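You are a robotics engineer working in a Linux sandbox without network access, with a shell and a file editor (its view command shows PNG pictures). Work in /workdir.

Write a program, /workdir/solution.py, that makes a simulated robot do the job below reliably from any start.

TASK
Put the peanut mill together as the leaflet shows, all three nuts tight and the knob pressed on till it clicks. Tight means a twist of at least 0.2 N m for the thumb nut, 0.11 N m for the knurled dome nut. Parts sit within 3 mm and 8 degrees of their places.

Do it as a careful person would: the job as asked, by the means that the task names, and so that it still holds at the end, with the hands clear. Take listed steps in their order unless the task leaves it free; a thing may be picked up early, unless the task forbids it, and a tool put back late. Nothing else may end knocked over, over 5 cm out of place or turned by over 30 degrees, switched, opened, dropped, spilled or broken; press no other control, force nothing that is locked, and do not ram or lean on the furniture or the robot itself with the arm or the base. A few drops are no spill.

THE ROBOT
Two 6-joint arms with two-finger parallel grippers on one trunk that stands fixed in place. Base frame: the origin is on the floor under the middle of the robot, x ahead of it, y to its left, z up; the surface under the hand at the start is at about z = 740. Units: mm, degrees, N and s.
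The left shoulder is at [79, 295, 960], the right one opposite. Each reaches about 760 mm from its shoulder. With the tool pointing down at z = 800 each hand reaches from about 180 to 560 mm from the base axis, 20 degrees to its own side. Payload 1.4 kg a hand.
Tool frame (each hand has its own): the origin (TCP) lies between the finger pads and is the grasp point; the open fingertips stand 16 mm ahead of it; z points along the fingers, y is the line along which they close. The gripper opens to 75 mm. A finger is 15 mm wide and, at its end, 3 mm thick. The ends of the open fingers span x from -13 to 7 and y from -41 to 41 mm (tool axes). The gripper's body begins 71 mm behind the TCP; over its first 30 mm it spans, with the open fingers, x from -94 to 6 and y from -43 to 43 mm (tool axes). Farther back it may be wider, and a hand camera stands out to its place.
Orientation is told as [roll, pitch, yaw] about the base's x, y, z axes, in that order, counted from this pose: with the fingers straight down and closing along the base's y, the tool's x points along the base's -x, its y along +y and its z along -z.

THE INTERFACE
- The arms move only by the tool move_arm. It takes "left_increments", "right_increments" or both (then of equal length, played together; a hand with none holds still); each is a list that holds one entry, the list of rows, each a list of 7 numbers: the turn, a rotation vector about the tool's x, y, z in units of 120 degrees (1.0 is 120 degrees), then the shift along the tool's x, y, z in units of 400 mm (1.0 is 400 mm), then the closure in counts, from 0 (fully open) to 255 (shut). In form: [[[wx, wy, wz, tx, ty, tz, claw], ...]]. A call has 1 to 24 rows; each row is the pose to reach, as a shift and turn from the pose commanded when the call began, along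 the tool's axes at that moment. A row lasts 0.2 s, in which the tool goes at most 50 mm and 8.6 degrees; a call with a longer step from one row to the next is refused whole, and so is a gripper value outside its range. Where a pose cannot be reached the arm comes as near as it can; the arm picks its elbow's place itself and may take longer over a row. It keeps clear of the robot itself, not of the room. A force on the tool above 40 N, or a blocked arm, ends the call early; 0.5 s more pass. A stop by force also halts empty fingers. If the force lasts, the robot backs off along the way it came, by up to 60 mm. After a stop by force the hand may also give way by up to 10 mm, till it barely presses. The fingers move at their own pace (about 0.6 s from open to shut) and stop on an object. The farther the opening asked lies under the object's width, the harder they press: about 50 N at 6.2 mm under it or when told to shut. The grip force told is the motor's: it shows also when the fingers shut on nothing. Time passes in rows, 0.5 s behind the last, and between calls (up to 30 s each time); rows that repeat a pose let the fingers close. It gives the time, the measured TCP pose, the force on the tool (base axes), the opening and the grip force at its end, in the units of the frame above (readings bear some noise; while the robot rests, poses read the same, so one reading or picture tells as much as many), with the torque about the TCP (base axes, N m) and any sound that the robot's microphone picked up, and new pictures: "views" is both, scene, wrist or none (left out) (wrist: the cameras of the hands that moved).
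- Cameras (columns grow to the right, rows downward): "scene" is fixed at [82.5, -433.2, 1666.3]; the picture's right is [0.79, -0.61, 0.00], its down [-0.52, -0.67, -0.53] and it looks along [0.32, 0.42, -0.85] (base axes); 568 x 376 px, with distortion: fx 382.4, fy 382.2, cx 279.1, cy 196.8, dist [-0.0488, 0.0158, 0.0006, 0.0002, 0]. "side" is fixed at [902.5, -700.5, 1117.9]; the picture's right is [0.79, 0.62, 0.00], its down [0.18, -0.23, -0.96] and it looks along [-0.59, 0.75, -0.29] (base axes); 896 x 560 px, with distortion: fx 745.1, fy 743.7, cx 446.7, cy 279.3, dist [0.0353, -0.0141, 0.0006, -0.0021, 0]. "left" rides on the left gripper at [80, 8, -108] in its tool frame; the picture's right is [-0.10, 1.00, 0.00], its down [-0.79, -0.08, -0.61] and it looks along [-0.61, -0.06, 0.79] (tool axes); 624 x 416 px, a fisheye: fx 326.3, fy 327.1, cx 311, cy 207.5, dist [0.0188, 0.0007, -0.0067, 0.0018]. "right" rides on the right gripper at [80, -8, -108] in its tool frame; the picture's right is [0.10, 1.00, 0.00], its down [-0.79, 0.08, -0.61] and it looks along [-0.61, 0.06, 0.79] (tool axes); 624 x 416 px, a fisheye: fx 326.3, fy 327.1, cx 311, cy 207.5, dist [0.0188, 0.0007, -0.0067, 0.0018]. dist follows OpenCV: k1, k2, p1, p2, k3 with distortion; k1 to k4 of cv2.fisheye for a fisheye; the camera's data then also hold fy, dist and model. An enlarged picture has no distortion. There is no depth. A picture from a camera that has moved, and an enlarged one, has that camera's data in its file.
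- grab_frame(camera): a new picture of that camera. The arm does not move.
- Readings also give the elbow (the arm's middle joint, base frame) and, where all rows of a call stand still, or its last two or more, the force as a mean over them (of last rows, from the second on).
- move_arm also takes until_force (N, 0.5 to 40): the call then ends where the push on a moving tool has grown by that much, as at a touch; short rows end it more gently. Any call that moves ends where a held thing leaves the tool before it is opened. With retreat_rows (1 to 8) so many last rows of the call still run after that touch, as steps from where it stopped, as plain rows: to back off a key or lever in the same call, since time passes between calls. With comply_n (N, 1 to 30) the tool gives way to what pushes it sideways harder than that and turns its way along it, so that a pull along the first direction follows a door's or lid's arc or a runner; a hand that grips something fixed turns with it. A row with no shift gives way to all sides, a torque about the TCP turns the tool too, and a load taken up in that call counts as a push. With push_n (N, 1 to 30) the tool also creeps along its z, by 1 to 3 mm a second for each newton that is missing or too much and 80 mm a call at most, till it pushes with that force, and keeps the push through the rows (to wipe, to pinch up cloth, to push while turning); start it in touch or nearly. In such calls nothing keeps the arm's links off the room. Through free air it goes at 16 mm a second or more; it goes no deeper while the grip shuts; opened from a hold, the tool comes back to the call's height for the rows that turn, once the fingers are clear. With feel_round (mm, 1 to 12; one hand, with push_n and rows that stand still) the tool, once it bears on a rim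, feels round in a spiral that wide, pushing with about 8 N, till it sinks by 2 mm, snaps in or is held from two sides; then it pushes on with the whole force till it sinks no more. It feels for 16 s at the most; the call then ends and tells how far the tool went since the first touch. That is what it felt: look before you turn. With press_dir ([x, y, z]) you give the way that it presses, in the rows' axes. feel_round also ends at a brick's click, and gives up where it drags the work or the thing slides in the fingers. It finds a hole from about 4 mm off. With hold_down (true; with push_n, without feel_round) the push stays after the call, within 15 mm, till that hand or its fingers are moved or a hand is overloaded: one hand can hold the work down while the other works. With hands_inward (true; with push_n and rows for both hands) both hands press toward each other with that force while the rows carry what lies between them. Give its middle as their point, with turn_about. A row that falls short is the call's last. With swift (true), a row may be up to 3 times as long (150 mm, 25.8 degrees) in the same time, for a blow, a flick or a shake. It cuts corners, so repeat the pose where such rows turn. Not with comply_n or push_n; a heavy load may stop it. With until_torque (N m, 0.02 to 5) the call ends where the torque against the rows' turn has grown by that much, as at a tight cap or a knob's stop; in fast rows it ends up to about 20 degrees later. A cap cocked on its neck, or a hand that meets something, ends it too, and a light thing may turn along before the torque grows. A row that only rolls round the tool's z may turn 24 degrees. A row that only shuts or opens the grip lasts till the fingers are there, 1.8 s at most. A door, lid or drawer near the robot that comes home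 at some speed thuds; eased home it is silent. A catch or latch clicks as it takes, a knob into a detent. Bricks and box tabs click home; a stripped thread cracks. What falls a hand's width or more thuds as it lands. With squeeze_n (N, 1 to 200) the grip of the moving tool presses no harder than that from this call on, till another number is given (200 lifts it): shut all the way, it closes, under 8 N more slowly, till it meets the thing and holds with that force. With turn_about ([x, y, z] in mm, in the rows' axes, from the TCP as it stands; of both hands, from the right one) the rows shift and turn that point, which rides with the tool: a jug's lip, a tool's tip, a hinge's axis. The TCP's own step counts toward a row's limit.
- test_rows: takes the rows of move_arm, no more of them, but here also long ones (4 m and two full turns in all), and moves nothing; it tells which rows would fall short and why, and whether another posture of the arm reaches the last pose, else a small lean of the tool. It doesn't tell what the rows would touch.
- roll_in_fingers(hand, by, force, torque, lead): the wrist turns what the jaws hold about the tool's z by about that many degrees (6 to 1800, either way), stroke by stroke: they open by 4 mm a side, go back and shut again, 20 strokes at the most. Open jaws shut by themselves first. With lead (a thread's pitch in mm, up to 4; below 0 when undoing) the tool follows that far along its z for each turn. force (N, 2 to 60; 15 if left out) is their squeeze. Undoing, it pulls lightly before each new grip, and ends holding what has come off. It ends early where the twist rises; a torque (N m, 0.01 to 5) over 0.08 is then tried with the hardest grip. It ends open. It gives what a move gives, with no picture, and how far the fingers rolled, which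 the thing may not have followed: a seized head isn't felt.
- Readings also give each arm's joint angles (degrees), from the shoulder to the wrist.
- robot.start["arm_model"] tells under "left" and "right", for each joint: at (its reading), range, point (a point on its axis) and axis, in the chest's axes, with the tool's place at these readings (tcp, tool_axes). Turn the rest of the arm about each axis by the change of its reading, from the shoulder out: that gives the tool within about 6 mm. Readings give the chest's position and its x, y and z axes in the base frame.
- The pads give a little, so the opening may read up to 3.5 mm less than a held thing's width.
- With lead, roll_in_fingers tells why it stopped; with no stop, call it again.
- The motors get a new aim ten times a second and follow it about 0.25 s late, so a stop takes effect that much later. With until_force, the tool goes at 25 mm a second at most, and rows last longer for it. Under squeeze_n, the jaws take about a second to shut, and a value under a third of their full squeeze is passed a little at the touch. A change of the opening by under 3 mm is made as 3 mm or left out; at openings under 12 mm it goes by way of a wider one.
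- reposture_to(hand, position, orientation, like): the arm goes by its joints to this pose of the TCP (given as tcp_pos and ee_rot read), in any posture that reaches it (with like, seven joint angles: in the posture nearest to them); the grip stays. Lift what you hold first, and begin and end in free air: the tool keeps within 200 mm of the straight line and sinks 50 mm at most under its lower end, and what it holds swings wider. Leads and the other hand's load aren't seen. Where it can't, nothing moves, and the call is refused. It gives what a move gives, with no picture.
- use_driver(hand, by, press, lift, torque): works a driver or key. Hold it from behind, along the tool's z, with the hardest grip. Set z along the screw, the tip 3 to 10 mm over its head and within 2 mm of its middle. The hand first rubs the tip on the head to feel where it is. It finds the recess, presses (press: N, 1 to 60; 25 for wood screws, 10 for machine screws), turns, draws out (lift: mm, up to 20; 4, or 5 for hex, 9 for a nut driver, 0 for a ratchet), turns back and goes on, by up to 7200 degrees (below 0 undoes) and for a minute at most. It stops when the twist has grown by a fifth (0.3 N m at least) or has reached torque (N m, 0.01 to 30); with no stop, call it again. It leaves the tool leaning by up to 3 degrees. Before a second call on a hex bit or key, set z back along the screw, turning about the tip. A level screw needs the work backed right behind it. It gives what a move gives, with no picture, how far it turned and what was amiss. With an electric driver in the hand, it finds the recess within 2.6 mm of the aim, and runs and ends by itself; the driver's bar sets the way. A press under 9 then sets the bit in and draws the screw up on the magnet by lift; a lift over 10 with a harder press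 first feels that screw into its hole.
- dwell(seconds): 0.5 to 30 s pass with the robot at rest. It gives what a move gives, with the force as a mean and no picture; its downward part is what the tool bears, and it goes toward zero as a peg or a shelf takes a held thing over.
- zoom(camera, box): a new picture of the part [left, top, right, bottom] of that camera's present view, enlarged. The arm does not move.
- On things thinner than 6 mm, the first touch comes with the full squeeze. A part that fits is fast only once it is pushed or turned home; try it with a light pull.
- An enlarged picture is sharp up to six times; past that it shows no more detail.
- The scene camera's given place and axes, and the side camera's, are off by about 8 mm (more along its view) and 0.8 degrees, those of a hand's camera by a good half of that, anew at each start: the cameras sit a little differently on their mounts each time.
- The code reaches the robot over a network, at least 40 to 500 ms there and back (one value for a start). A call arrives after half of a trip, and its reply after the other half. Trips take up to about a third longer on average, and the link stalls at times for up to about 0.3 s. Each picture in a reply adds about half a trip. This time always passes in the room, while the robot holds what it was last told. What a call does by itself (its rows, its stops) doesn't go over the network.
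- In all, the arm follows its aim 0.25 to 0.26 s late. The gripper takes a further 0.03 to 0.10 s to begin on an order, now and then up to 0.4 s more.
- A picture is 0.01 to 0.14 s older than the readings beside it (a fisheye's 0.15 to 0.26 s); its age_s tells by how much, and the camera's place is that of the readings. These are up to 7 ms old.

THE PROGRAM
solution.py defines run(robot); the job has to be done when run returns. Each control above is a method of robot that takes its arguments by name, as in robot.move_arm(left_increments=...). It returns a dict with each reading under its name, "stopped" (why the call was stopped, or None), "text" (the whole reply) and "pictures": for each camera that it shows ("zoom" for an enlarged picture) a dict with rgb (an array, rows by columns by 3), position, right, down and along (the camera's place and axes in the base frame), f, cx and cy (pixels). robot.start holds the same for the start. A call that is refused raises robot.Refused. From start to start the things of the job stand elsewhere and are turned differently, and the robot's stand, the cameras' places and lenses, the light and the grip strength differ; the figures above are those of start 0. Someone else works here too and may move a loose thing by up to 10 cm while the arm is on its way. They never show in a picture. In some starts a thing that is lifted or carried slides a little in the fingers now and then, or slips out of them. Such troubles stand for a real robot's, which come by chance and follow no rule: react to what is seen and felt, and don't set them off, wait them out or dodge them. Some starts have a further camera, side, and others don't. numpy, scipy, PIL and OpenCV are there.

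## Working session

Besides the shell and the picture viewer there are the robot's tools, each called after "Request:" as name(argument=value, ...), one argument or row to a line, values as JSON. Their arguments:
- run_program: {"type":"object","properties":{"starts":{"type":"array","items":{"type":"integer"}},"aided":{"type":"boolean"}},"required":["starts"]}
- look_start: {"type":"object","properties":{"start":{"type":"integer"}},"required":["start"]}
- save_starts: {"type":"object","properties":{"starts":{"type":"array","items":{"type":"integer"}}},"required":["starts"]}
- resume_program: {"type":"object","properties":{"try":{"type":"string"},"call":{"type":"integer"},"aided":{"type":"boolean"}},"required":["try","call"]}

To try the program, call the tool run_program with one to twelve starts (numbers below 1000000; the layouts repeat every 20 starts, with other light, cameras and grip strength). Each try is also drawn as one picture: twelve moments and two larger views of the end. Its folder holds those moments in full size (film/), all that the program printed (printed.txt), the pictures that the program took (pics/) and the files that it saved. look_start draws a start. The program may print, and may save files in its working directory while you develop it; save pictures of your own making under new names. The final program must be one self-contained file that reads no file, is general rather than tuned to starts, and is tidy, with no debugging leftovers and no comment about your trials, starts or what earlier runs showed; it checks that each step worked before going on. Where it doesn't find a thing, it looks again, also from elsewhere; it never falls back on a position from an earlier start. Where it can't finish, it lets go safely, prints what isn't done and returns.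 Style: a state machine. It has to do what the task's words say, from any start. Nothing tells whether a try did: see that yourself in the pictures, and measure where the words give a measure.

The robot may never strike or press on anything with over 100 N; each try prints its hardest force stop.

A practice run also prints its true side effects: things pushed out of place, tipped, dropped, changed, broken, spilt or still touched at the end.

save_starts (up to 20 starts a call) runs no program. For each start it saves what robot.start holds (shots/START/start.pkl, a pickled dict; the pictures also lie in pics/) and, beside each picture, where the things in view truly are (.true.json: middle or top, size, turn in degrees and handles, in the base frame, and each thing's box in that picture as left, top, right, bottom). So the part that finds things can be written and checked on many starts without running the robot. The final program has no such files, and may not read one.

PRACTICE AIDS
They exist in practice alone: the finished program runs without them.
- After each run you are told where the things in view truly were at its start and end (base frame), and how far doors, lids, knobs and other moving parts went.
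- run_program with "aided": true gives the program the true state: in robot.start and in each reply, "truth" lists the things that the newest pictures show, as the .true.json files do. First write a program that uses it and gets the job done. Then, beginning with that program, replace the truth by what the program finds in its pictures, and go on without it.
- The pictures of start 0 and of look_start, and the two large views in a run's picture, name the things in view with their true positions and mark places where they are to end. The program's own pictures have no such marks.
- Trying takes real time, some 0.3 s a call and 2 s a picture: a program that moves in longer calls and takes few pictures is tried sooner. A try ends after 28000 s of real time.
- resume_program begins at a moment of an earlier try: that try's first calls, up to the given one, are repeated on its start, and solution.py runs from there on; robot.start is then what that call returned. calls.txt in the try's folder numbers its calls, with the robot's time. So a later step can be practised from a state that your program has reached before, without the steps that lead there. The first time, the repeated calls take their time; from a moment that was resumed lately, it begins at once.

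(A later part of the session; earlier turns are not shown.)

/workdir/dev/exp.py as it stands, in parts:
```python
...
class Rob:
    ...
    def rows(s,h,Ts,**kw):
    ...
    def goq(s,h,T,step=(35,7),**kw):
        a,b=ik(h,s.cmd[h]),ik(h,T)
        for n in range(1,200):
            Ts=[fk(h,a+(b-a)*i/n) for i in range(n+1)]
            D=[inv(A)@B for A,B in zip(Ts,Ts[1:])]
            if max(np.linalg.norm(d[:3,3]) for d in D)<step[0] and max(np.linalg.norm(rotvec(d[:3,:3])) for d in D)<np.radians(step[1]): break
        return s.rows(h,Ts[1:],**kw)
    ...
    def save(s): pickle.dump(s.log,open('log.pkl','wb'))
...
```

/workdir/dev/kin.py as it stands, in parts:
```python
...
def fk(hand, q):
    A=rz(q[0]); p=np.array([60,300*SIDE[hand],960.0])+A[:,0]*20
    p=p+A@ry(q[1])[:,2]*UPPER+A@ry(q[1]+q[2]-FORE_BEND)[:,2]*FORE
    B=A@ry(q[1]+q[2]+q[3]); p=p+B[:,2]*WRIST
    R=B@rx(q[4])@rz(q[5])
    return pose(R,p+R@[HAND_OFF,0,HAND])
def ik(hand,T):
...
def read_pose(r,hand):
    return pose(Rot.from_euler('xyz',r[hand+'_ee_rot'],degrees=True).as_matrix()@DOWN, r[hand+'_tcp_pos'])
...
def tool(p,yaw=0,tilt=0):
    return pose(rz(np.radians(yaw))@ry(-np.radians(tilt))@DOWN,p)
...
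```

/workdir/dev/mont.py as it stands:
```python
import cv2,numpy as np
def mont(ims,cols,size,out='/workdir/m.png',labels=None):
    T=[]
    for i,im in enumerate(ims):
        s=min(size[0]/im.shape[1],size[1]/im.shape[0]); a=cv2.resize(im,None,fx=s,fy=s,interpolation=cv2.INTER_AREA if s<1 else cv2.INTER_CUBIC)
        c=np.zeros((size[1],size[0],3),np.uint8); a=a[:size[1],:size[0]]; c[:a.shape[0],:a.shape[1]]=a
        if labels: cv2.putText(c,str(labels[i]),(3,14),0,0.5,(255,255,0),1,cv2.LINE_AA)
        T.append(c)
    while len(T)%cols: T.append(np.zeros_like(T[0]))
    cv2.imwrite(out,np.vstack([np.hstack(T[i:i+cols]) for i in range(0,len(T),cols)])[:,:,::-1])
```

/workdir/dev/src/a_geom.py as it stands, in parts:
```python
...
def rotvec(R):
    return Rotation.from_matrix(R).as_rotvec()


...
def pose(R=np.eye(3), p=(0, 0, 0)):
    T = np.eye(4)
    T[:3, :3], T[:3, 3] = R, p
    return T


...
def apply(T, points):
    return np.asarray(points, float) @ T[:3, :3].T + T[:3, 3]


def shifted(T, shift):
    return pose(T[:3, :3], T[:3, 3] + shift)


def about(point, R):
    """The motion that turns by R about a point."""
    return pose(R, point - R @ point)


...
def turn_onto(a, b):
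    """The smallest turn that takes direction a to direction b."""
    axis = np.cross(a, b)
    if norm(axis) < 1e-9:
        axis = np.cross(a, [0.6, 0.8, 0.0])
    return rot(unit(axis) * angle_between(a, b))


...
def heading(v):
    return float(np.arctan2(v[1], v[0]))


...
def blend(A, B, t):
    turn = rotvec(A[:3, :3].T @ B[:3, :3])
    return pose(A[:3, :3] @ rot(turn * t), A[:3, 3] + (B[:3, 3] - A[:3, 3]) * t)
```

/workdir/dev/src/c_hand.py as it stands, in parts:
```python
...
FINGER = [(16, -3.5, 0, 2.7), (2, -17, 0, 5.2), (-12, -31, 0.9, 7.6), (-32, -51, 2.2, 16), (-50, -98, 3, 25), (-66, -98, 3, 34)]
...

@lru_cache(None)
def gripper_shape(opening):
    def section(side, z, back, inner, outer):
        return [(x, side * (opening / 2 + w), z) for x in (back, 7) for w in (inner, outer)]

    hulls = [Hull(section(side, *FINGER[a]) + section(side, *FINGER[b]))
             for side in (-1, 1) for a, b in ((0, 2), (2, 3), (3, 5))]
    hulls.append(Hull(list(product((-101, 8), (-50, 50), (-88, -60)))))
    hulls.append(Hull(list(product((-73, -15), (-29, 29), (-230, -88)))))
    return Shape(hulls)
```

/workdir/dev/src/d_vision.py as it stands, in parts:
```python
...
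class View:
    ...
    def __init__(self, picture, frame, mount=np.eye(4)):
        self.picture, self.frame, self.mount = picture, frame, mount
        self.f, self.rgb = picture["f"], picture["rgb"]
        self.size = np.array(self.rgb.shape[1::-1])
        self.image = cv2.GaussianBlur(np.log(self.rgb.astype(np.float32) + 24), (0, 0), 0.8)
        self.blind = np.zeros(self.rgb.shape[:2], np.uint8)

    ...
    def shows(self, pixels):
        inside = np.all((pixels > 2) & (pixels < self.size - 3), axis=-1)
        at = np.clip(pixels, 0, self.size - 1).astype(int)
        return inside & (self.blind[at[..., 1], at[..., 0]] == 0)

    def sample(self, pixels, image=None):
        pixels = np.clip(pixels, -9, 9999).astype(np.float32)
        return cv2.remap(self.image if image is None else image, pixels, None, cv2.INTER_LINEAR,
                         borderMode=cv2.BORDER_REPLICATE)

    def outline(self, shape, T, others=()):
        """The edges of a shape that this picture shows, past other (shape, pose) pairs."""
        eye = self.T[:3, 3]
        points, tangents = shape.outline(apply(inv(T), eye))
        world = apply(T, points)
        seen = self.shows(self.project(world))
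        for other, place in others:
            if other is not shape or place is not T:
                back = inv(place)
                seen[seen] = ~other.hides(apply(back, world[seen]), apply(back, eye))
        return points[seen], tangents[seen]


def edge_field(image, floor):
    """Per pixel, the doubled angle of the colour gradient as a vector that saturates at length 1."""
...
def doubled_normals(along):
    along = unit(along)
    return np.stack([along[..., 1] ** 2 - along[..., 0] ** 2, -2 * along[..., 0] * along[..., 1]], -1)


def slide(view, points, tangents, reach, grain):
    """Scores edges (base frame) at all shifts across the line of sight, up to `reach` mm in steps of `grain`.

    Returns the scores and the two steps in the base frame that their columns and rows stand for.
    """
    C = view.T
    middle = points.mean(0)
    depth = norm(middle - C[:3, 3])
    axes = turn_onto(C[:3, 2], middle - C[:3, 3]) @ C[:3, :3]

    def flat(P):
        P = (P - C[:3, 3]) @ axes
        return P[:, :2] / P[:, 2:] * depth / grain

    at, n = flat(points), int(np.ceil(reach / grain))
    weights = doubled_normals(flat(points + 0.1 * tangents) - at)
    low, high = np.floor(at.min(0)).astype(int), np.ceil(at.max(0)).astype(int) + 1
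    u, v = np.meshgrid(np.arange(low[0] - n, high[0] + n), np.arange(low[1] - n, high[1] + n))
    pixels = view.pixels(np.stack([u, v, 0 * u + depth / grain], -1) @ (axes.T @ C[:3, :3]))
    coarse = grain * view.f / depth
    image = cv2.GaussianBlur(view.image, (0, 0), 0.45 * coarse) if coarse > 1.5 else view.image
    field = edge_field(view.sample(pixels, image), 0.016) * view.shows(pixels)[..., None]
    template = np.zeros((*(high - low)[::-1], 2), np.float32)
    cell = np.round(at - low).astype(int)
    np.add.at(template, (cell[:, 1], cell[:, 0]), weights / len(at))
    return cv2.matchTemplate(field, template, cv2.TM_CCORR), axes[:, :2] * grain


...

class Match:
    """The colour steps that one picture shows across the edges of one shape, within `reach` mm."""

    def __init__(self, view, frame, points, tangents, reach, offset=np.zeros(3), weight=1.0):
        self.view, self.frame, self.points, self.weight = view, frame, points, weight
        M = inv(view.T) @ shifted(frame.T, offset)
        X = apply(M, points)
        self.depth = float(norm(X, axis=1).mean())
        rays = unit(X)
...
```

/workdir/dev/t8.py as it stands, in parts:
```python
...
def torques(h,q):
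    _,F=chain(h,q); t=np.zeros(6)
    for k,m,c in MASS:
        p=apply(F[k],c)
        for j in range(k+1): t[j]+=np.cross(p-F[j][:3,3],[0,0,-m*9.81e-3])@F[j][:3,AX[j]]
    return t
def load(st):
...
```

```bash
cd /workdir/dev && cat > t11.py <<'E'
from t8 import *
for run in ['008_start5','008_start8','008_start9','008_start16','008_start19','008_start12']:
    L=pickle.load(open(f'/workdir/runs/{run}/log.pkl','rb')); S0=pickle.load(open(f'/workdir/shots/{run[9:]}/start.pkl','rb'))
    for h in ('left','right'):
        M=[m for m in L if m['kind']=='move' and m['hand']==h]
        T0=kin.read_pose(S0,h); X=T0@inv(pose(kin.DOWN,T0[:3,3]))
        qc=np.array([kin.ik(h,X@m['cmd']) for m in M]); qr=np.array([kin.ik(h,kin.read_pose(m['r'],h)) for m in M]); lag=(qc-qr)/DEG
        tau=np.array([torques(h,q) for q in qr]); d=np.diff(qc,axis=0)/DEG; out=[]
        for j in range(6):
            k=np.flatnonzero(abs(d[:,j])>2)+1; A=np.c_[np.sign(d[k-1,j]),np.ones(len(k))]
            if len(k)>2: c=np.linalg.lstsq(A,lag[k,j],rcond=None)[0]; out.append('%.2f %+.2f (%.2f)'%(*c,np.std(lag[k,j]-A@c)))
        print(run[-6:],h[0],S0[h+'_ee_rot'],' | '.join(out))
L=pickle.load(open(f'/workdir/runs/007_start2/log.pkl','rb'));h='right'
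M=[m for m in L if m['kind']=='move' and m['hand']==h]
qc=np.array([kin.ik(h,m['cmd']) for m in M]); qr=np.array([kin.ik(h,kin.read_pose(m['r'],h)) for m in M])
for i in range(4,len(M)): print((qc[i]-qc[4])/DEG,(qr[i]-qc[4])/DEG,M[i]['r'][h+'_contact_force'])
print(M[-1]['r']['text']); print({k:v for k,v in M[-1]['r'].items() if k not in('text','truth')})
E
python3 t11.py
```

```text
start5 l [0.9, -0.1, 0.0] 0.11 +0.00 (0.05) | 0.35 -0.01 (0.29) | 0.33 +0.06 (0.51) | 0.15 -0.03 (0.39) | 0.28 -0.05 (0.11) | 0.15 +0.04 (0.15)
start5 r [-0.8, -0.1, -0.1] 0.05 +0.01 (0.08) | 0.36 -0.02 (0.23) | 0.33 -0.17 (0.47) | 0.21 +0.11 (0.34) | 0.14 -0.02 (0.13) | 0.11 -0.03 (0.11)
start8 l [-0.2, 0.3, -0.2] 0.06 -0.08 (0.15) | 0.32 -0.08 (0.21) | 0.28 +0.06 (0.35) | -0.03 -0.05 (0.25) | 0.20 -0.06 (0.14) | 0.20 -0.15 (0.13)
start8 r [0.1, 0.3, -0.1] 0.16 +0.00 (0.13) | 0.20 -0.03 (0.29) | -0.01 +0.06 (0.66) | -0.01 -0.04 (0.41) | 0.14 +0.04 (0.12) | 0.16 +0.02 (0.14)
start9 l [0.7, 0.0, 0.0] 0.09 -0.04 (0.09) | 0.35 -0.13 (0.28) | 0.17 +0.12 (0.47) | 0.23 -0.07 (0.29) | 0.27 -0.06 (0.13) | 0.20 -0.03 (0.15)
start9 r [-0.8, 0.0, -0.2] 0.01 -0.01 (0.11) | 0.38 +0.09 (0.27) | 0.18 -0.26 (0.44) | 0.10 +0.18 (0.30) | 0.15 -0.02 (0.12) | 0.12 +0.03 (0.17)
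tart16 l [0.7, -0.1, 0.1] 0.05 -0.01 (0.12) | 0.38 +0.08 (0.40) | 0.32 -0.25 (0.56) | 0.12 +0.13 (0.37) | 0.09 +0.02 (0.12) | 0.17 +0.05 (0.15)
tart16 r [-0.8, 0.0, -0.1] 0.10 -0.01 (0.16) | 0.36 +0.04 (0.28) | 0.27 -0.15 (0.44) | 0.19 +0.04 (0.30) | 0.14 -0.00 (0.17) | 0.16 -0.00 (0.15)
tart19 l [0.5, 0.2, 0.0] 0.09 +0.06 (0.08) | 0.40 +0.09 (0.31) | 0.38 -0.21 (0.53) | 0.26 +0.16 (0.38) | 0.18 +0.06 (0.15) | 0.14 -0.00 (0.14)
tart19 r [-0.8, 0.0, -0.1] 0.09 -0.04 (0.14) | 0.37 +0.13 (0.27) | 0.40 -0.24 (0.48) | 0.19 +0.13 (0.34) | 0.16 +0.03 (0.13) | 0.11 -0.04 (0.17)
tart12 l [0.7, 0.0, 0.1] 0.02 +0.14 (0.17) | 0.32 +0.18 (0.39) | 0.25 -0.42 (0.56) | 0.13 +0.27 (0.27) | 0.19 +0.07 (0.14) | 0.10 +0.05 (0.19)
tart12 r [-0.5, 0.4, 0.1] 0.12 -0.01 (0.17) | 0.16 -0.06 (0.21) | 0.04 -0.08 (0.45) | 0.15 +0.05 (0.27) | 0.15 -0.01 (0.16) | 0.14 -0.00 (0.18)
[0. 0. 0. 0. 0. 0.] [ 0.56 -0.36 -0.11  0.06  0.2   0.06] [3.6, -4.8, 1.9]
[ 89.75  25.34 -14.66 -33.76   0.58   1.93] [ 90.12  25.43 -14.64 -33.49   1.3    2.1 ] [-1.2, -1.3, 0.6]
[ 97.23  27.45 -15.88 -36.57   0.63   2.09] [ 97.52  27.59 -15.84 -35.94   1.26   2.01] [-7.1, -5.2, -1.3]
[ 97.23  27.55 -16.03 -36.52   0.63   2.09] [ 97.51  27.59 -15.91 -35.87   1.16   2.  ] [-1.1, -0.7, 0.2]
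[ 97.23  27.64 -16.19 -36.46   0.63   2.09] [ 97.6   27.79 -16.23 -35.96   1.25   1.99] [3.6, 2.5, 1.1]
[ 97.23  27.74 -16.34 -36.4    0.63   2.09] [ 97.4   27.92 -16.23 -35.98   1.15   1.99] [-0.5, -0.5, -0.4]
[ 97.23  27.84 -16.49 -36.35   0.63   2.09] [ 97.39  28.05 -16.2  -36.15   1.15   1.99] [-3.5, -2.5, -0.2]
[ 97.22  27.93 -16.64 -36.29   0.63   2.09] [ 97.54  28.07 -16.27 -36.1    1.18   2.03] [-1.1, -0.7, 0.9]
[ 97.22  28.03 -16.8  -36.24   0.63   2.09] [ 97.47  28.22 -16.53 -36.08   1.13   1.96] [-1.8, -0.7, -0.9]
[ 97.22  27.93 -16.64 -36.29   0.63   2.09] [ 97.47  28.22 -16.53 -36.08   1.13   1.96] [-1.5, -1.3, -1.2]
[ 97.23  27.84 -16.49 -36.35   0.63   2.09] [ 97.47  28.21 -16.33 -36.48   1.14   1.97] [-4.7, -3.2, 0.6]
[ 97.23  27.74 -16.34 -36.4    0.63   2.09] [ 97.49  28.23 -16.44 -36.38   1.15   1.98] [-0.4, -0.1, -0.1]
[ 97.23  27.64 -16.19 -36.46   0.63   2.09] [ 97.64  28.22 -16.46 -36.36   1.28   2.02] [3.9, 2.6, 1.1]
[ 97.23  27.55 -16.03 -36.52   0.63   2.09] [ 97.52  28.2  -16.34 -36.46   1.11   1.93] [0.4, 0.5, 0.1]
[ 97.23  27.45 -15.88 -36.57   0.63   2.09] [ 97.48  28.18 -16.16 -36.52   1.14   1.97] [1.7, 1.2, 0.8]
[ 97.23  27.35 -15.73 -36.63   0.63   2.09] [ 97.5   28.07 -15.56 -36.81   1.15   1.99] [1.1, 1.3, 0.1]
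[ 97.23  27.26 -15.58 -36.68   0.63   2.09] [ 97.5   28.07 -15.55 -36.83   1.15   1.99] [1.1, 0.7, 0.8]
[ 97.23  27.16 -15.43 -36.74   0.63   2.09] [ 97.45  27.94 -15.37 -36.77   1.12   1.95] [1.8, 0.3, 0.5]
[ 97.28  27.16 -15.43 -36.73   0.66   2.14] [ 97.45  27.94 -15.35 -36.79   1.12   1.95] [1.4, 0.0, -0.1]
[ 97.33  27.16 -15.43 -36.73   0.69   2.18] [ 97.45  27.94 -15.35 -36.79   1.12   1.95] [1.2, 1.0, -0.5]
[ 97.38  27.17 -15.43 -36.73   0.72   2.22] [ 97.56  27.94 -15.33 -36.81   1.29   2.04] [-1.1, -0.6, -0.6]
[ 97.43  27.17 -15.44 -36.73   0.75   2.26] [ 97.57  27.92 -15.31 -36.8    1.13   1.96] [0.3, -0.9, -0.8]
[ 97.48  27.17 -15.44 -36.73   0.77   2.3 ] [ 97.67  27.93 -15.2  -37.02   1.19   2.05] [2.7, 1.8, 0.6]
[ 97.53  27.17 -15.44 -36.73   0.8    2.34] [ 97.66  28.01 -15.34 -36.86   1.19   2.04] [1.0, 0.3, -0.1]
[ 97.48  27.17 -15.44 -36.73   0.77   2.3 ] [ 97.62  28.   -15.34 -36.87   1.16   2.01] [1.8, 0.8, 0.5]
[ 97.43  27.17 -15.44 -36.73   0.75   2.26] [ 97.63  28.01 -15.34 -36.86   1.22   2.1 ] [1.0, 1.1, 0.0]
[ 97.38  27.17 -15.43 -36.73   0.72   2.22] [ 97.59  27.94 -15.32 -36.81   1.2    2.07] [1.3, 0.3, -0.3]
[ 97.33  27.16 -15.43 -36.73   0.69   2.18] [ 97.37  27.89 -15.2  -36.98   1.14   1.97] [-1.0, 0.0, -2.6]
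[ 97.28  27.16 -15.43 -36.73   0.66   2.14] [ 97.46  27.86 -15.1  -37.07   1.13   1.96] [-0.4, 0.8, -0.8]
[ 97.23  27.16 -15.43 -36.74   0.63   2.09] [ 97.47  27.85 -15.08 -37.07   1.19   2.05] [0.2, -0.2, -0.1]
[ 97.18  27.16 -15.43 -36.74   0.6    2.05] [ 97.47  27.85 -15.09 -37.05   1.19   2.05] [0.2, 0.3, -0.9]
[ 97.13  27.16 -15.43 -36.74   0.57   2.01] [ 97.43  27.86 -15.11 -37.05   1.17   2.02] [-0.2, 0.1, -0.5]
[ 97.08  27.16 -15.42 -36.74   0.54   1.97] [ 97.43  27.86 -15.11 -37.05   1.17   2.02] [-0.3, 0.0, -0.7]
time_s: 68.8
left_tcp_pos: [200.4, 558.9, 1000.1]
left_ee_rot: [0.4, -10.6, 59.8]
left_contact_force: [0.4, 0.5, 0.3]
left_moment: [0.0, 0.0, -0.03]
left_opening: 75.0
left_grasp_force: 0.0
left_joint angles: [-61.2, 4.8, 0.0, 94.2, 70.4, 90.1, -1.4]
left_elbow: [80.0, 337.0, 1222.9]
right_tcp_pos: [478.4, -0.9, 922.6]
right_ee_rot: [-0.6, -34.3, 35.3]
right_contact_force: [-0.3, 0.0, -0.7]
right_moment: [0.01, -0.01, -0.01]
right_opening: 75.0
right_grasp_force: 0.1
right_joint angles: [35.8, 33.5, 0.0, 78.1, 34.2, 90.9, 0.4]
right_elbow: [193.9, -203.0, 1179.9]
right joints allow a turn about the tool's z of: [120.0, -120.0]
chest position: [0.1, 0.0, 960.0]
chest axes: [[1.0, 0.0, 0.0], [0.0, 1.0, 0.0], [0.0, 0.0, 1.0]]
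{'stopped': None, 'time_s': 68.8, 'left_tcp_pos': [200.4, 558.9, 1000.1], 'left_ee_rot': [0.4, -10.6, 59.8], 'left_contact_force': [0.4, 0.5, 0.3], 'left_moment': [0.0, 0.0, -0.03], 'left_opening': 75.0, 'left_grasp_force': 0.0, 'left_joint angles': [-61.2, 4.8, 0.0, 94.2, 70.4, 90.1, -1.4], 'left_elbow': [80.0, 337.0, 1222.9], 'right_tcp_pos': [478.4, -0.9, 922.6], 'right_ee_rot': [-0.6, -34.3, 35.3], 'right_contact_force': [-0.3, 0.0, -0.7], 'right_moment': [0.01, -0.01, -0.01], 'right_opening': 75.0, 'right_grasp_force': 0.1, 'right_joint angles': [35.8, 33.5, 0.0, 78.1, 34.2, 90.9, 0.4], 'right_elbow': [193.9, -203.0, 1179.9], "right joints allow a turn about the tool's z of": [120.0, -120.0], 'chest position': [0.1, 0.0, 960.0], 'chest axes': [[1.0, 0.0, 0.0], [0.0, 1.0, 0.0], [0.0, 0.0, 1.0]]}
```

```bash
cd /workdir && sed -i "/if s.r\['time_s'\]==0:/,+1d" dev/exp.py && cat > solution.py <<'E'
import sys; sys.path.insert(0,'/workdir/dev')
from exp import *
def run(robot):
    R=Rob(robot); h='right'
    R.goq('left',tool((330,380,960),0,5))
    P=np.array([480,-100,950.]); T=lambda d:tool(P+d,25,35)
    R.goq(h,T(0))
    def show(tag,r=None):
        r=r or R.r; print(tag,round(r['time_s'],1),np.array(r[h+'_tcp_pos'])-P,r[h+'_ee_rot'],r[h+'_contact_force'],r['chest position'])
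    show('arrive')
    for i in range(4): show(' dwell',robot.dwell(seconds=0.5))
    for i in range(6): R.rows(h,[T(0)]); show('zero')
    for d in ([0,1,0],[0,2,0],[0,3,0],[0,3,-3],[0,3,-6],[0,3,-9],[0,3,-12],[2,3,-12],[4,3,-12],[4,3,-32]):
        R.rows(h,[T(d)]); show(str(d))
        for i in range(2): show(' dwell',robot.dwell(seconds=0.5))
    show(' dwell',robot.dwell(seconds=5))
    rng=np.random.default_rng(0); q=ik(h,R.cmd[h])
    for i in range(120):
        j=i//20; q[j]+=np.radians(0.2)*(1 if (i%20)<5 or (i%20)>=15 else -1)
        R.rows(h,[fk(h,q)])
    R.save()
E
```

```text
(no output)
```

Request:
run_program(
  starts=[9],
)

```text
start 9: the program ran to its end; ended at 188 s after 163 calls; force stops 0; side effects: none; picture: runs/009_start9/film.png
truly, at the start (base frame, mm): mill stand middle [573.0, -28.0, 798.0], turned 46.0 degrees; catch cup middle [572.0, 402.0, 772.0], turned 44.0 degrees; mill deck middle [660.0, 275.0, 761.0], turned -90.0 degrees; burr ring middle [478.0, 241.0, 759.0], turned 140.0 degrees; burr shaft middle [580.0, 270.0, 809.0], turned -90.0 degrees; feed auger middle [424.0, 225.0, 764.0], turned -92.0 degrees; seal ring middle [475.0, 337.0, 760.0], turned -90.0 degrees; mill hopper middle [690.0, -350.0, 774.0], turned -51.0 degrees; hopper lid middle [565.0, -265.0, 761.0], turned -90.0 degrees; crank spacer middle [455.0, -305.0, 760.0], turned -90.0 degrees; mill crank middle [479.0, -374.0, 760.0], turned 173.0 degrees; thumb nut middle [523.0, 187.0, 756.0], turned -179.0 degrees; thumb nut middle [560.0, -205.0, 750.0], turned -87.0 degrees; knurled dome nut middle [517.0, -494.0, 749.0], turned -101.0 degrees; crank knob middle [575.0, -340.0, 768.0], turned -90.0 degrees; crank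 board middle [560.0, -325.0, 749.0], turned -90.0 degrees
truly, at the end (base frame, mm): mill stand middle [573.0, -28.0, 798.0], turned 46.0 degrees; catch cup middle [572.0, 402.0, 772.0], turned 44.0 degrees; mill deck middle [660.0, 275.0, 761.0], turned -90.0 degrees; burr ring middle [478.0, 241.0, 759.0], turned 140.0 degrees; burr shaft middle [580.0, 270.0, 809.0], turned -90.0 degrees; feed auger middle [424.0, 225.0, 764.0], turned -92.0 degrees; seal ring middle [475.0, 337.0, 760.0], turned -90.0 degrees; mill hopper middle [690.0, -350.0, 774.0], turned -51.0 degrees; hopper lid middle [565.0, -265.0, 761.0], turned -90.0 degrees; crank spacer middle [455.0, -305.0, 760.0], turned -90.0 degrees; mill crank middle [479.0, -374.0, 760.0], turned 173.0 degrees; thumb nut middle [523.0, 187.0, 756.0], turned -179.0 degrees; thumb nut middle [560.0, -205.0, 750.0], turned -87.0 degrees; knurled dome nut middle [517.0, -494.0, 749.0], turned -101.0 degrees; crank knob middle [575.0, -340.0, 768.0], turned -90.0 degrees; crank board middle [560.0, -325.0, 749.0], turned -90.0 degrees
9.9]
 dwell 21.2 [0.4 0.5 0.5] [0.0, -35.0, 25.2] [-0.5, -1.0, 0.3] [-0.1, 0.1, 959.9]
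[0, 2, 0] 22.2 [0.2 0.9 0.6] [0.0, -35.0, 25.2] [-0.3, -0.6, -0.4] [-0.1, 0.1, 959.9]
 dwell 23.6 [0.2 0.9 0.5] [0.0, -35.0, 25.2] [-1.1, -0.5, -0.4] [-0.1, 0.1, 959.9]
 dwell 25.0 [0.2 0.9 0.6] [0.0, -35.0, 25.2] [0.0, -0.8, -0.4] [-0.1, 0.1, 959.9]
[0, 3, 0] 26.0 [0.  1.5 0.6] [-0.1, -35.1, 25.3] [0.0, -1.2, 0.2] [-0.1, 0.1, 959.9]
 dwell 27.4 [0.  1.5 0.6] [-0.1, -35.1, 25.3] [-0.4, -0.7, -0.2] [-0.1, 0.1, 959.9]
 dwell 28.7 [0.  1.6 0.6] [-0.1, -35.1, 25.3] [-0.3, -0.4, 0.5] [-0.1, 0.1, 959.9]
[0, 3, -3] 29.8 [0.6 2.2 0.2] [0.0, -35.3, 25.3] [0.6, 0.1, 0.4] [-0.1, 0.1, 959.9]
 dwell 31.1 [0.5 2.3 0.2] [0.0, -35.3, 25.3] [-0.4, -0.4, -0.1] [-0.1, 0.1, 959.9]
 dwell 32.5 [0.5 2.3 0.1] [0.0, -35.3, 25.3] [-0.2, -0.5, 1.3] [-0.1, 0.1, 959.9]
[0, 3, -6] 33.5 [ 0.1  2.4 -2.7] [-0.1, -35.3, 25.3] [1.7, 0.4, 1.8] [-0.1, 0.1, 959.9]
 dwell 34.8 [ 0.2  2.2 -2.8] [0.0, -35.3, 25.3] [0.1, -0.2, 1.4] [-0.1, 0.1, 959.9]
 dwell 36.2 [ 0.2  2.2 -2.9] [0.0, -35.3, 25.3] [0.8, -0.8, 1.7] [-0.1, 0.1, 959.9]
[0, 3, -9] 37.2 [ 0.  2. -5.] [0.0, -35.3, 25.3] [0.3, 0.6, 0.9] [-0.1, 0.1, 959.9]
 dwell 38.5 [ 0.  2. -5.] [0.0, -35.3, 25.3] [0.5, 0.0, 1.1] [-0.1, 0.1, 959.9]
 dwell 39.8 [ 0.   2.  -5.1] [0.0, -35.3, 25.3] [0.3, -0.5, 1.3] [-0.1, 0.1, 959.9]
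[0, 3, -12] 40.9 [ 0.4  2.5 -8.6] [-0.1, -35.3, 25.3] [2.1, 1.7, 1.9] [-0.1, 0.1, 959.9]
 dwell 42.2 [ 0.3  2.7 -8.8] [-0.1, -35.3, 25.3] [-0.4, 0.2, 0.2] [-0.1, 0.1, 959.9]
 dwell 43.6 [ 0.2  2.7 -8.8] [-0.1, -35.2, 25.3] [0.7, 0.2, 1.2] [-0.1, 0.1, 959.9]
[2, 3, -12] 44.7 [  0.8   2.6 -11.2] [0.0, -35.0, 25.2] [-1.5, -0.9, 0.3] [-0.1, 0.1, 959.9]
 dwell 46.1 [  0.8   2.6 -11.1] [-0.1, -35.0, 25.2] [-2.2, -0.5, -1.2] [-0.1, 0.1, 959.9]
 dwell 47.4 [  0.8   2.6 -11.1] [-0.1, -35.0, 25.2] [-0.6, 0.1, 0.3] [-0.1, 0.1, 959.9]
[4, 3, -12] 48.5 [  2.9   3.2 -12.4] [-0.1, -35.0, 25.2] [-1.5, -0.5, -0.3] [-0.1, 0.1, 959.9]
 dwell 49.8 [  2.9   3.  -12.3] [-0.1, -35.0, 25.2] [-0.5, 0.0, 0.0] [-0.1, 0.1, 959.9]
 dwell 51.1 [  3.    3.  -12.3] [-0.1, -35.0, 25.2] [-0.7, -0.2, -0.8] [-0.1, 0.1, 959.9]
[4, 3, -32] 52.1 [  3.4   2.9 -28.5] [0.0, -35.2, 25.1] [-0.3, 1.2, 1.0] [-0.1, 0.1, 959.9]
 dwell 53.5 [  3.4   3.4 -28.5] [-0.1, -35.3, 25.2] [0.1, 0.5, 0.7] [-0.1, 0.1, 959.9]
 dwell 54.8 [  3.4   3.4 -28.6] [-0.1, -35.3, 25.2] [-0.6, 0.0, -0.2] [-0.1, 0.1, 959.9]
 dwell 60.6 [  3.3   3.3 -28.8] [-0.1, -35.3, 25.2] [0.0, 0.0, 0.6] [-0.1, 0.1, 959.9]
```

```bash
cd /workdir/dev; ls -la --time-style=full-iso ../solution.py ../runs/009_start9/log.pkl; head -12 ../runs/009_start9/printed.txt; python3 - <<'E'
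from lib import *
L=pickle.load(open(f'/workdir/runs/009_start9/log.pkl','rb'));h='right'
M=[m for m in L if m['kind']=='move' and m['hand']==h][-121:]
qc=np.array([kin.ik(h,m['cmd']) for m in M]); qr=np.array([kin.ik(h,kin.read_pose(m['r'],h)) for m in M])
print(((qc-qc[0])/DEG)[1:21,0])
for j in range(6): print(((qr-qc[0])/DEG)[1+20*j:21+20*j,j], 'others sd',((qr-qc[0])/DEG)[1+20*j:21+20*j].std(0))
E
```

```text
-rw-r--r-- 1 agent agent 268619 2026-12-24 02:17:15.568490209 +0000 ../runs/009_start9/log.pkl
-rw-r--r-- 1 agent agent    976 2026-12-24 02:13:27.916262441 +0000 ../solution.py
arrive 5.6 [ 0.1 -0.3  0.7] [0.0, -34.9, 25.2] [5.4, 2.2, 0.9] [-0.1, 0.1, 959.9]
 dwell 7.0 [ 0.9 -0.4  0.9] [0.1, -35.1, 25.1] [0.0, 0.4, 0.5] [-0.1, 0.1, 959.9]
 dwell 8.3 [ 0.9 -0.4  0.9] [0.1, -35.1, 25.1] [0.4, 0.0, 0.3] [-0.1, 0.1, 959.9]
 dwell 9.7 [ 0.9 -0.4  0.8] [0.0, -35.1, 25.1] [-0.1, 0.3, 0.0] [-0.1, 0.1, 959.9]
 dwell 11.0 [ 0.9 -0.4  0.8] [0.0, -35.1, 25.1] [0.0, -0.5, 0.0] [-0.1, 0.1, 959.9]
zero 12.1 [ 0.9 -0.4  0.8] [0.0, -35.0, 25.1] [0.1, -0.7, 0.4] [-0.1, 0.1, 959.9]
zero 13.1 [ 0.9 -0.4  0.8] [0.0, -35.0, 25.1] [0.5, -0.7, 0.0] [-0.1, 0.1, 959.9]
zero 14.1 [ 0.9 -0.4  0.8] [0.0, -35.0, 25.1] [1.2, -0.6, 0.2] [-0.1, 0.1, 959.9]
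zero 15.3 [ 0.9 -0.4  0.7] [0.0, -35.0, 25.1] [0.2, 0.1, 0.4] [-0.1, 0.1, 959.9]
zero 16.3 [ 0.9 -0.4  0.7] [0.0, -35.0, 25.1] [0.2, 0.6, 1.0] [-0.1, 0.1, 959.9]
zero 17.4 [ 0.8 -0.4  0.7] [0.0, -35.0, 25.1] [0.0, 0.9, -0.1] [-0.1, 0.1, 959.9]
[0, 1, 0] 18.4 [0.4 0.5 0.5] [0.0, -35.0, 25.2] [-1.4, -0.1, -0.3] [-0.1, 0.1, 959.9]
[ 0.2  0.4  0.6  0.8  1.   0.8  0.6  0.4  0.2  0.  -0.2 -0.4 -0.6 -0.8 -1.  -0.8 -0.6 -0.4 -0.2  0. ]
[ 0.21  0.35  0.5   0.6   0.86  0.75  0.54  0.37  0.36  0.25 -0.1  -0.11 -0.39 -0.52 -0.81 -0.73 -0.65 -0.53 -0.27 -0.07] others sd [0.51 0.07 0.09 0.11 0.08 0.11]
[-0.21 -0.11  0.44  0.54  0.59  0.61  0.63  0.63  0.25  0.3  -0.05 -0.12 -0.5  -0.56 -0.68 -0.69 -0.66 -0.75 -0.64 -0.24] others sd [0.06 0.5  0.16 0.17 0.07 0.04]
[ 0.09  0.57  0.65  1.02  0.99  0.89  0.63  0.23  0.09  0.09 -0.02 -0.59 -0.77 -0.68 -0.64 -0.72 -0.63 -0.48 -0.13 -0.  ] others sd [0.08 0.09 0.59 0.21 0.12 0.05]
[ 0.23  0.26  0.26  1.26  1.17  1.15  1.21  0.62  0.41  0.35 -0.13 -0.08 -0.21 -0.97 -1.1  -1.1  -0.68 -0.61 -0.24 -0.1 ] others sd [0.1  0.06 0.26 0.73 0.13 0.03]
[ 0.14  0.05  0.42  0.42  1.29  1.3   0.71  0.35  0.36  0.17  0.16  0.06 -0.73 -0.76 -0.76 -0.73 -0.72 -0.45 -0.52 -0.54] others sd [0.08 0.05 0.19 0.22 0.63 0.08]
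[ 0.31  0.31  0.31  0.59  0.59  0.59  0.59  0.59  0.47  0.17  0.2  -0.2  -0.15 -0.57 -0.52 -0.52 -0.52 -0.53 -0.53 -0.14] others sd [0.07 0.04 0.07 0.09 0.14 0.45]
```

```bash
cd /workdir
python3 - <<'E'
import json,glob,collections
import numpy as np
T=collections.defaultdict(dict)
for s in range(20):
    for f in glob.glob(f'shots/{s}/pics/*.true.json'):
        for t in json.load(open(f))['things']: T[s][t['name']+('R' if t['name']=='thumb nut' and t['centre'][1]<[u for u in json.load(open(f))['things']][0]['centre'][1] else '')]=t
print(sorted({n for s in T for n in T[s]}))
for s in range(20):
    g=lambda n:(' %4d %4d %4d'%(*T[s][n]['centre'][:2],T[s][n]['yaw']) if n in T[s] else ' '*15)
    def rel(n,b):
        if n not in T[s] or b not in T[s]: return ' '*14
        a=np.radians(T[s][b]['yaw']); d=np.array(T[s][n]['centre'][:2])-T[s][b]['centre'][:2]
        return ' %4d %4d %3d'%(d@[np.cos(a),np.sin(a)],d@[-np.sin(a),np.cos(a)],T[s][n]['foot_top_z'][0])
    print('%2d'%s,'st',g('mill stand'),'|LB',g('burr board'),'|RB',g('crank board'),'|deck',g('mill deck'),'|sh',rel('burr shaft','burr board'),'|seal',rel('seal ring','burr board'),'|sp',rel('crank spacer','crank board'),'|cr',rel('mill crank','crank board'),g('mill crank'),'|hop',g('mill hopper'))
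E
```

```text
['burr board', 'burr ring', 'burr shaft', 'catch cup', 'crank board', 'crank knob', 'crank spacer', 'feed auger', 'hopper lid', 'knurled dome nut', 'mill crank', 'mill deck', 'mill hopper', 'mill stand', 'seal ring', 'thumb nut', 'thumb nutR']
 0 st   440   -6   48 |LB   460  325  -90 |RB                 |deck   560  325  -90 |sh     5   20 749 |seal   -62  -85 758 |sp                |cr                  384 -399   -2 |hop   557 -314   66
 1 st   482   93 -134 |LB   510  375  -90 |RB                 |deck   610  375  -90 |sh     5   20 749 |seal   -62  -85 758 |sp                |cr                  418 -283   41 |hop   607 -225  -90
 2 st   587  -16  -97 |LB                 |RB   610 -325  -90 |deck   726  266  108 |sh                |seal                |sp   -20 -105 758 |cr   128 -102 740   508 -453 -125 |hop   749 -388  -55
 3 st   430 -149   85 |LB   460  175  -90 |RB                 |deck   560  175  -90 |sh     5   20 749 |seal   -62  -85 758 |sp                |cr                  382 -475  -23 |hop   557 -425  -90
 4 st   523 -158  -15 |LB   510  175  -90 |RB                 |deck   610  175  -90 |sh     5   20 749 |seal   -62  -85 758 |sp                |cr                  501 -564 -172 |hop   637 -461 -109
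 5 st   578   -9   -4 |LB                 |RB   560 -325  -90 |deck   681  219  -67 |sh                |seal                |sp   -20 -105 758 |cr   162    2 740   563 -487  -58 |hop   657 -325  -90
 6 st   478  -16  -19 |LB                 |RB   510 -325  -90 |deck   610  275  -90 |sh                |seal                |sp   -20 -105 758 |cr    90  -74 749   436 -415  127 |hop   638 -362  120
 7 st   530 -101   34 |LB                 |RB   460 -375  -90 |deck   602  284  161 |sh                |seal                |sp   -20 -105 758 |cr    45  -60 758   400 -421  -90 |hop   578 -403  -96
 8 st   483  -91  -65 |LB   510  175  -90 |RB                 |deck   610  175  -90 |sh     5   20 749 |seal   -62  -85 758 |sp                |cr                  464 -517 -174 |hop   617 -422  -87
 9 st   573  -28   46 |LB                 |RB   560 -325  -90 |deck   660  275  -90 |sh                |seal                |sp   -20 -105 758 |cr    48  -81 749   479 -374  173 |hop   690 -350  -51
10 st   530   18  -59 |LB                 |RB   551 -338 -105 |deck   660  275  -90 |sh                |seal                |sp   -21 -105 758 |cr   115  -25 735   496 -443  162 |hop   659 -425 -109
11 st   608  -84   -1 |LB   560  275  -90 |RB                 |deck   653  168  170 |sh     5   20 749 |seal   -62  -85 758 |sp                |cr                  500 -371  -90 |hop   667 -367  111
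12 st   618   27   84 |LB                 |RB   536 -325  -90 |deck   705  300   73 |sh                |seal                |sp   -20 -105 758 |cr    92  -83 747   453 -417   27 |hop   681 -360 -151
13 st   427   -1  -16 |LB                 |RB   460 -275  -90 |deck   564  280 -101 |sh                |seal                |sp   -20 -105 758 |cr   138   67 740   528 -413   28 |hop   557 -275  -90
14 st   474 -214    4 |LB                 |RB   460 -425  -90 |deck   562  129  103 |sh                |seal                |sp   -20 -105 758 |cr     7   14 749   474 -432   96 |hop   557 -425  -90
15 st   566   26  178 |LB   560  325  -90 |RB                 |deck   660  325  -90 |sh     5   20 749 |seal   -62  -85 758 |sp                |cr                  500 -321  -90 |hop   675 -301  -98
16 st   607   11  -30 |LB                 |RB   555 -340  -90 |deck   654  221  103 |sh                |seal                |sp   -20 -105 758 |cr    96  -99 749   456 -436  135 |hop   704 -371  -95
17 st   636  -50 -134 |LB   560  275  -90 |RB                 |deck   660  275  -90 |sh     5   20 749 |seal   -62  -85 758 |sp                |cr                  500 -371  -90 |hop   694 -361 -123
18 st   545  -33  149 |LB                 |RB   546 -334  -86 |deck   660  275  -90 |sh                |seal                |sp   -20 -104 758 |cr   108  -61 749   492 -447 -130 |hop   682 -369 -129
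19 st   549  -51  -19 |LB   505  274  -91 |RB                 |deck   613  247  -76 |sh     5   20 749 |seal   -61  -85 758 |sp                |cr                  404 -419  180 |hop   656 -358 -111
```

```bash
cd /workdir/dev && cat > src/e_arm.py <<'E'
# ----------------------------------------------------------------------------
# The arms: kinematics, the errors of their readings, and plain motions.
# ----------------------------------------------------------------------------

DOWN = np.diag([-1.0, 1.0, -1.0])
UPPER, FORE, FORE_BEND, WRIST = 264.0, np.hypot(245, 60), np.arctan2(60, 245), 74.0
HAND = np.array([44.0, 0.0, 166.3])
JOINTS_LOW = np.array([-100, -45, 24, -84, -82, -114]) * DEG
JOINTS_HIGH = np.array([100, 110, 160, 84, 82, 114]) * DEG
# What is known beforehand of an arm's errors: lean (2) and shift (3) of its foot, joint offsets (6), sag (3).
ERROR_MEAN = np.r_[np.array([0.2, -0.7]) * DEG, 0, 0, 1, np.array([0, 0.4, 0, 0, 0, 0, 0.3, 0.3, 0.8]) * DEG]
ERROR_SIGMA = np.r_[np.array([0.15, 0.25]) * DEG, 12, 4, 5, np.array([0.7, 0.6, 0.7, 3, 3, 3, 0.3, 0.5, 0.5]) * DEG]
FULL_OPENING = 75.0


class Trouble(Exception):
    """Something did not go as planned."""


def tool_axes(yaw, tilt):
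    """The tool, leaning forward by `tilt` about the line along which the fingers close."""
    return rz(yaw) @ ry(-tilt) @ DOWN


def camera_pose(picture):
    R = Rotation.from_matrix(np.array([picture["right"], picture["down"], picture["along"]]).T)
    return pose(R.as_matrix(), picture["position"])


def eased(count):
    """Fractions of a way that start and end gently, at most 1 / count apart."""
    steps = np.r_[0.3, 0.7, np.ones(max(int(np.ceil(count - 1.8)), 0)), 0.6, 0.2] if count > 1 else np.ones(1)
    return np.cumsum(steps) / steps.sum()


class Arm:
    """One arm. `read` and `command` are poses as the motors count them; all others are true poses."""

    def __init__(self, robot, name):
        self.robot, self.name, self.side = robot, name, 1 if name == "left" else -1
        self.shoulder = np.array([60.0, 300.0 * self.side, 960.0])
        self.prior = ERROR_MEAN * np.r_[self.side, np.ones(len(ERROR_MEAN) - 1)]
        self.errors = self.prior.copy()
        self.note(robot.start)
        self.command, self.claw, self.trim = self.read.copy(), 0.0, np.zeros(6)
        self.told_mount = inv(self.read) @ camera_pose(robot.start["pictures"][name])
        self.mount = self.told_mount.copy()
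        self.held, self.grip = None, None

    def note(self, reply):
        turn = Rotation.from_euler("xyz", reply[self.name + "_ee_rot"], degrees=True)
        self.read = pose(turn.as_matrix() @ DOWN, reply[self.name + "_tcp_pos"])
        self.opening = reply[self.name + "_opening"]
        self.force = np.array(reply[self.name + "_contact_force"])
        self.reply = reply

    def links(self, q):
        """The elbow's place, and the poses of the wrist and the tool."""
        A = rz(q[0])
        elbow = self.shoulder + 20 * A[:, 0] + A @ ry(q[1])[:, 2] * UPPER
        wrist = pose(A @ ry(q[1] + q[2] + q[3]), elbow + A @ ry(q[1] + q[2] - FORE_BEND)[:, 2] * FORE)
        R = wrist[:3, :3] @ rx(q[4]) @ rz(q[5])
        return elbow, wrist, pose(R, apply(wrist, WRIST * UP) + R @ HAND)

    def solve(self, T):
        """Joint angles for a pose; beyond reach, the elbow comes out straight."""
        w = T[:3, 3] - T[:3, :3] @ HAND - self.shoulder
        M = rz(-heading(w)) @ T[:3, :3]
        pitch = np.arctan2(M[0, 2], M[2, 2]) % (2 * np.pi)
        r, z = norm(w[:2]) - 20 - WRIST * np.sin(pitch), w[2] - WRIST * np.cos(pitch)
        bend = np.arccos(np.clip((r * r + z * z - UPPER ** 2 - FORE ** 2) / (2 * UPPER * FORE), -1, 1))
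        lean = np.arctan2(r, z) - np.arctan2(FORE * np.sin(bend), UPPER + FORE * np.cos(bend))
        return np.array([heading(w), lean, bend + FORE_BEND, pitch - lean - bend - FORE_BEND,
                         -np.arcsin(np.clip(M[1, 2], -1, 1)), np.arctan2(M[1, 0], M[1, 1])])

    def foot(self, errors):
        return shifted(about(self.shoulder, rx(errors[0]) @ ry(errors[1])), errors[2:5])

    def joint_errors(self, q, errors):
        upper, fore, hand = np.sin([q[1], q[1] + q[2] - FORE_BEND, q[1] + q[2] + q[3]])
        return errors[5:11] + np.r_[0, errors[11:] * [upper + 0.6 * fore, fore, hand], 0, 0]

    def pose_at(self, q, errors=None):
        errors = self.errors if errors is None else errors
        return self.foot(errors) @ self.links(q + self.joint_errors(q, errors))[2]

    def joints_for(self, T):
        q = self.solve(inv(self.foot(self.errors)) @ T)
        return q - self.joint_errors(q - self.joint_errors(q, self.errors), self.errors)

    def slack(self, T):
        """How far the joints stay from their limits at a pose; below zero it is out of reach."""
        q = self.joints_for(T)
        return min((q - JOINTS_LOW).min(), (JOINTS_HIGH - q).min())

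    @property
    def q(self):
        return self.solve(self.read)

    @property
    def T(self):
        return self.pose_at(self.q)

    def aim(self, q):
        T = self.links(q)[2]
        return pose(rot(self.trim[:3]) @ T[:3, :3], T[:3, 3] + self.trim[3:])

    def play(self, aims, claws=None, **options):
        """Sends a row for each aim. Returns why the arm stopped early, or None."""
        claws = [self.claw] * len(aims) if claws is None else claws
        for first in range(0, len(aims), 24):
            steps = [inv(self.command) @ T for T in aims[first:first + 24]]
            rows = [np.r_[rotvec(D[:3, :3]) / (120 * DEG), D[:3, 3] / 400, claw].tolist()
                    for D, claw in zip(steps, claws[first:])]
            self.note(self.robot.move_arm(**{self.name + "_increments": [rows]}, **options))
            self.command, self.claw = aims[first + len(rows) - 1], rows[-1][-1]
            stop = self.reply["stopped"] or ("out of reach" if "out of reach" in self.reply["text"] else None)
            if stop:
                self.command, self.trim = self.read.copy(), np.zeros(6)
                return stop
        return None

    def line(self, goal, step=20.0, **options):
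        """Goes straight to a pose, by at most `step` mm a row."""
        end = self.aim(self.joints_for(goal))
        distance, angle = gap(self.command, end)
        return self.play([blend(self.command, end, t) for t in eased(max(distance / step, angle / (6 * DEG)))], **options)

    def sweep(self, route, step=40.0):
        """Goes by its joints through the postures of a route."""
        self.trim = np.zeros(6)
        aims, here = [], self.solve(self.command)
        for there in route:
            probes = [self.aim(q) for q in np.linspace(here, there, 13)]
            distance, angle = np.max([gap(A, B) for A, B in zip(probes, probes[1:])], axis=0)
            aims += [self.aim(here + (there - here) * t) for t in eased(12 * max(distance / step, angle / (8 * DEG)))]
            here = there
        return self.play(aims)

    def miss(self, goal):
        """The turn and shift that are still missing to a pose."""
        T = self.T
        return np.r_[rotvec(goal[:3, :3] @ T[:3, :3].T), goal[:3, 3] - T[:3, 3]]

    def make_up(self, miss, height=True):
        """Aims beyond the goal by what friction and weight hold the tool back."""
        limit = np.r_[[1.5 * DEG] * 3, 7, 7, 16]
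        self.trim = np.clip(self.trim + miss * [0.5, 0.5, 0.5, 0.8, 0.8, 0.9 * height], -limit, limit)

    def settle(self, goal, across=0.6, height=1.2, angle=0.6 * DEG, step=20.0, tries=6):
        """Goes straight to a pose and corrects till the readings show the tool there."""
        for _ in range(tries):
            if self.line(goal, step):
                raise Trouble(f"the {self.name} arm was stopped")
            miss = self.miss(goal)
            if norm(miss[3:5]) < across and abs(miss[5]) < height and norm(miss[:3]) < angle:
                return True
            self.make_up(miss, abs(miss[5]) > 0.5 * height)
        return False

    def jaws(self, opening, squeeze=200):
        self.claw = 255 * (1 - min(opening, FULL_OPENING) / FULL_OPENING)
        self.play([self.command] * 2, squeeze_n=squeeze)
E
python3 - <<'E'
s=open('/workdir/dev/src/c_hand.py').read()
s+='''

@lru_cache(None)
def gripper_balls(opening):
    """Balls (x, y, z, radius) that cover the gripper and its camera."""
    sections = np.array(FINGER[::-1], float)
    balls = []
    for z, side in product([16, 13, 10, 6, 2, *range(-3, -66, -6)], (-1, 1)):
        back, inner, outer = (np.interp(z, sections[:, 0], sections[:, k]) for k in (1, 2, 3))
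        for x, w in product(np.linspace(back, 7, int((7 - back) / 5) + 2), np.linspace(inner, outer, int(outer / 7) + 2)):
            if x in (back, 7) or w in (inner, outer):
                balls.append((x, side * (opening / 2 + w), z, 0.03 * (16 - z)))
    balls += [(x, y, -78, 12) for x, y in product(np.linspace(-92, -1, 9), np.linspace(-42, 42, 9))]
    balls += [(-44, 0, z, 35) for z in (-105, -130, -155)]
    balls += [(x, 0, -119, 13) for x in range(0, 80, 10)] + [(87, y, -117, 21) for y in (-8, 8)]
    return np.array(balls, float)
'''
open('/workdir/dev/src/c_hand.py','w').write(s)
s=open('/workdir/dev/src/d_vision.py').read()
a=s.index('def slide('); b=s.index('class Match')
s=s[:a]+'''class Patch:
    """The edges in a picture round a point, as a camera that looks straight at it would see them."""

    def __init__(self, view, centre, radius, grain):
        C = view.T
        self.view, self.eye, depth = view, C[:3, 3], norm(centre - C[:3, 3])
        self.axes = turn_onto(C[:3, 2], centre - self.eye) @ C[:3, :3]
        self.f, self.half = depth / grain, int(radius / grain) + 2
        u, v = np.meshgrid(*[np.arange(-self.half, self.half + 1)] * 2)
        pixels = view.pixels(np.stack([u, v, 0 * u + self.f], -1) @ (self.axes.T @ C[:3, :3]))
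        self.field = edge_field(view.sample(pixels, view.blurred(view.f / self.f)), 0.016) * view.shows(pixels)[..., None]
        self.field = cv2.GaussianBlur(self.field, (0, 0), 0.6)

    def flat(self, points):
        P = (points - self.eye) @ self.axes
        return P[:, :2] / P[:, 2:] * self.f + self.half

    def scores(self, points, tangents, shifts):
        """How well edges (base frame) match at each of the shifts, summed over their points."""
        if len(points) < 5:
            return np.zeros(len(shifts))
        at = self.flat(points)
        low = np.floor(at.min(0))
        cells = np.round(at - low).astype(int)
        template = np.zeros((*(cells.max(0)[::-1] + 1), 2), np.float32)
        if max(template.shape) > len(self.field):
            return np.zeros(len(shifts))
        np.add.at(template, (cells[:, 1], cells[:, 0]), doubled_normals(self.flat(points + 0.1 * tangents) - at))
        table = cv2.matchTemplate(self.field, template, cv2.TM_CCORR)
        middle = points.mean(0, keepdims=True)
        corners = low + self.flat(middle + shifts) - self.flat(middle)
        return ndimage.map_coordinates(table, corners.T[::-1], order=1)


def shift_grid(reach, step):
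    """All shifts within a reach along x, y and z."""
    axes = [np.arange(-int(r / step), int(r / step) + 1) * step for r in np.broadcast_to(reach, 3)]
    return np.stack(np.meshgrid(*axes), -1).reshape(-1, 3)


def search(views, shape, poses, reach, grain, others=()):
    """Slides each pose of a shape to where the pictures match it best. Returns (score, pose), best first."""
    middles = np.array([apply(T, shape.middle) for T in poses])
    radius = shape.radius + 1.3 * np.max(reach) + norm(middles - middles.mean(0), axis=1).max()
    patches = [Patch(view, middles.mean(0), 1.15 * radius, grain) for view in views]
    shifts = shift_grid(reach, 0.8 * grain)
    results = []
    for T in poses:
        outlines = [view.outline(shape, T, others) for view in views]
        scores = sum(patch.scores(apply(T, points), tangents @ T[:3, :3].T, shifts)
                     for patch, (points, tangents) in zip(patches, outlines))
        count = sum(len(points) for points, _ in outlines) + 10
        results.append((scores.max() / count, shifted(T, shifts[scores.argmax()])))
    return sorted(results, key=lambda result: -result[0])


'''+s[b:]
s=s.replace('''    def outline(self, shape, T, others=()):''','''    def blurred(self, pixels):
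        """The image, smoothed for samples that lie so many pixels apart."""
        level = int(round(2 * np.log2(max(pixels, 1))))
        if level not in self.levels:
            self.levels[level] = cv2.GaussianBlur(self.image, (0, 0), 0.42 * 2 ** (level / 2))
        return self.levels[level]

    def outline(self, shape, T, others=()):''').replace('''        self.blind = np.zeros''','''        self.levels = {0: self.image, 1: self.image}
        self.blind = np.zeros''').replace('''            if other is not shape or place is not T:
''','''            if place is not T and seen.any():
''')
open('/workdir/dev/src/d_vision.py','w').write(s)
E
grep -n "zoom" ../runs/008_start9/calls.txt | head -3; cat ../runs/008_start9/pics/$(ls ../runs/008_start9/pics | grep zoom.json | tail -1)
```

```text
2:2 0.8 s zoom
3:3 1.2 s zoom
4:4 1.8 s zoom
{"position": [428.9, -322.6, 1002.4], "right": [0.0184, 0.9995, -0.0254], "down": [0.6972, 0.0053, 0.7169], "along": [0.7167, -0.0309, -0.6967], "f": 1811.5, "cx": 372.1, "cy": 776.8, "age_s": 0.226}
```

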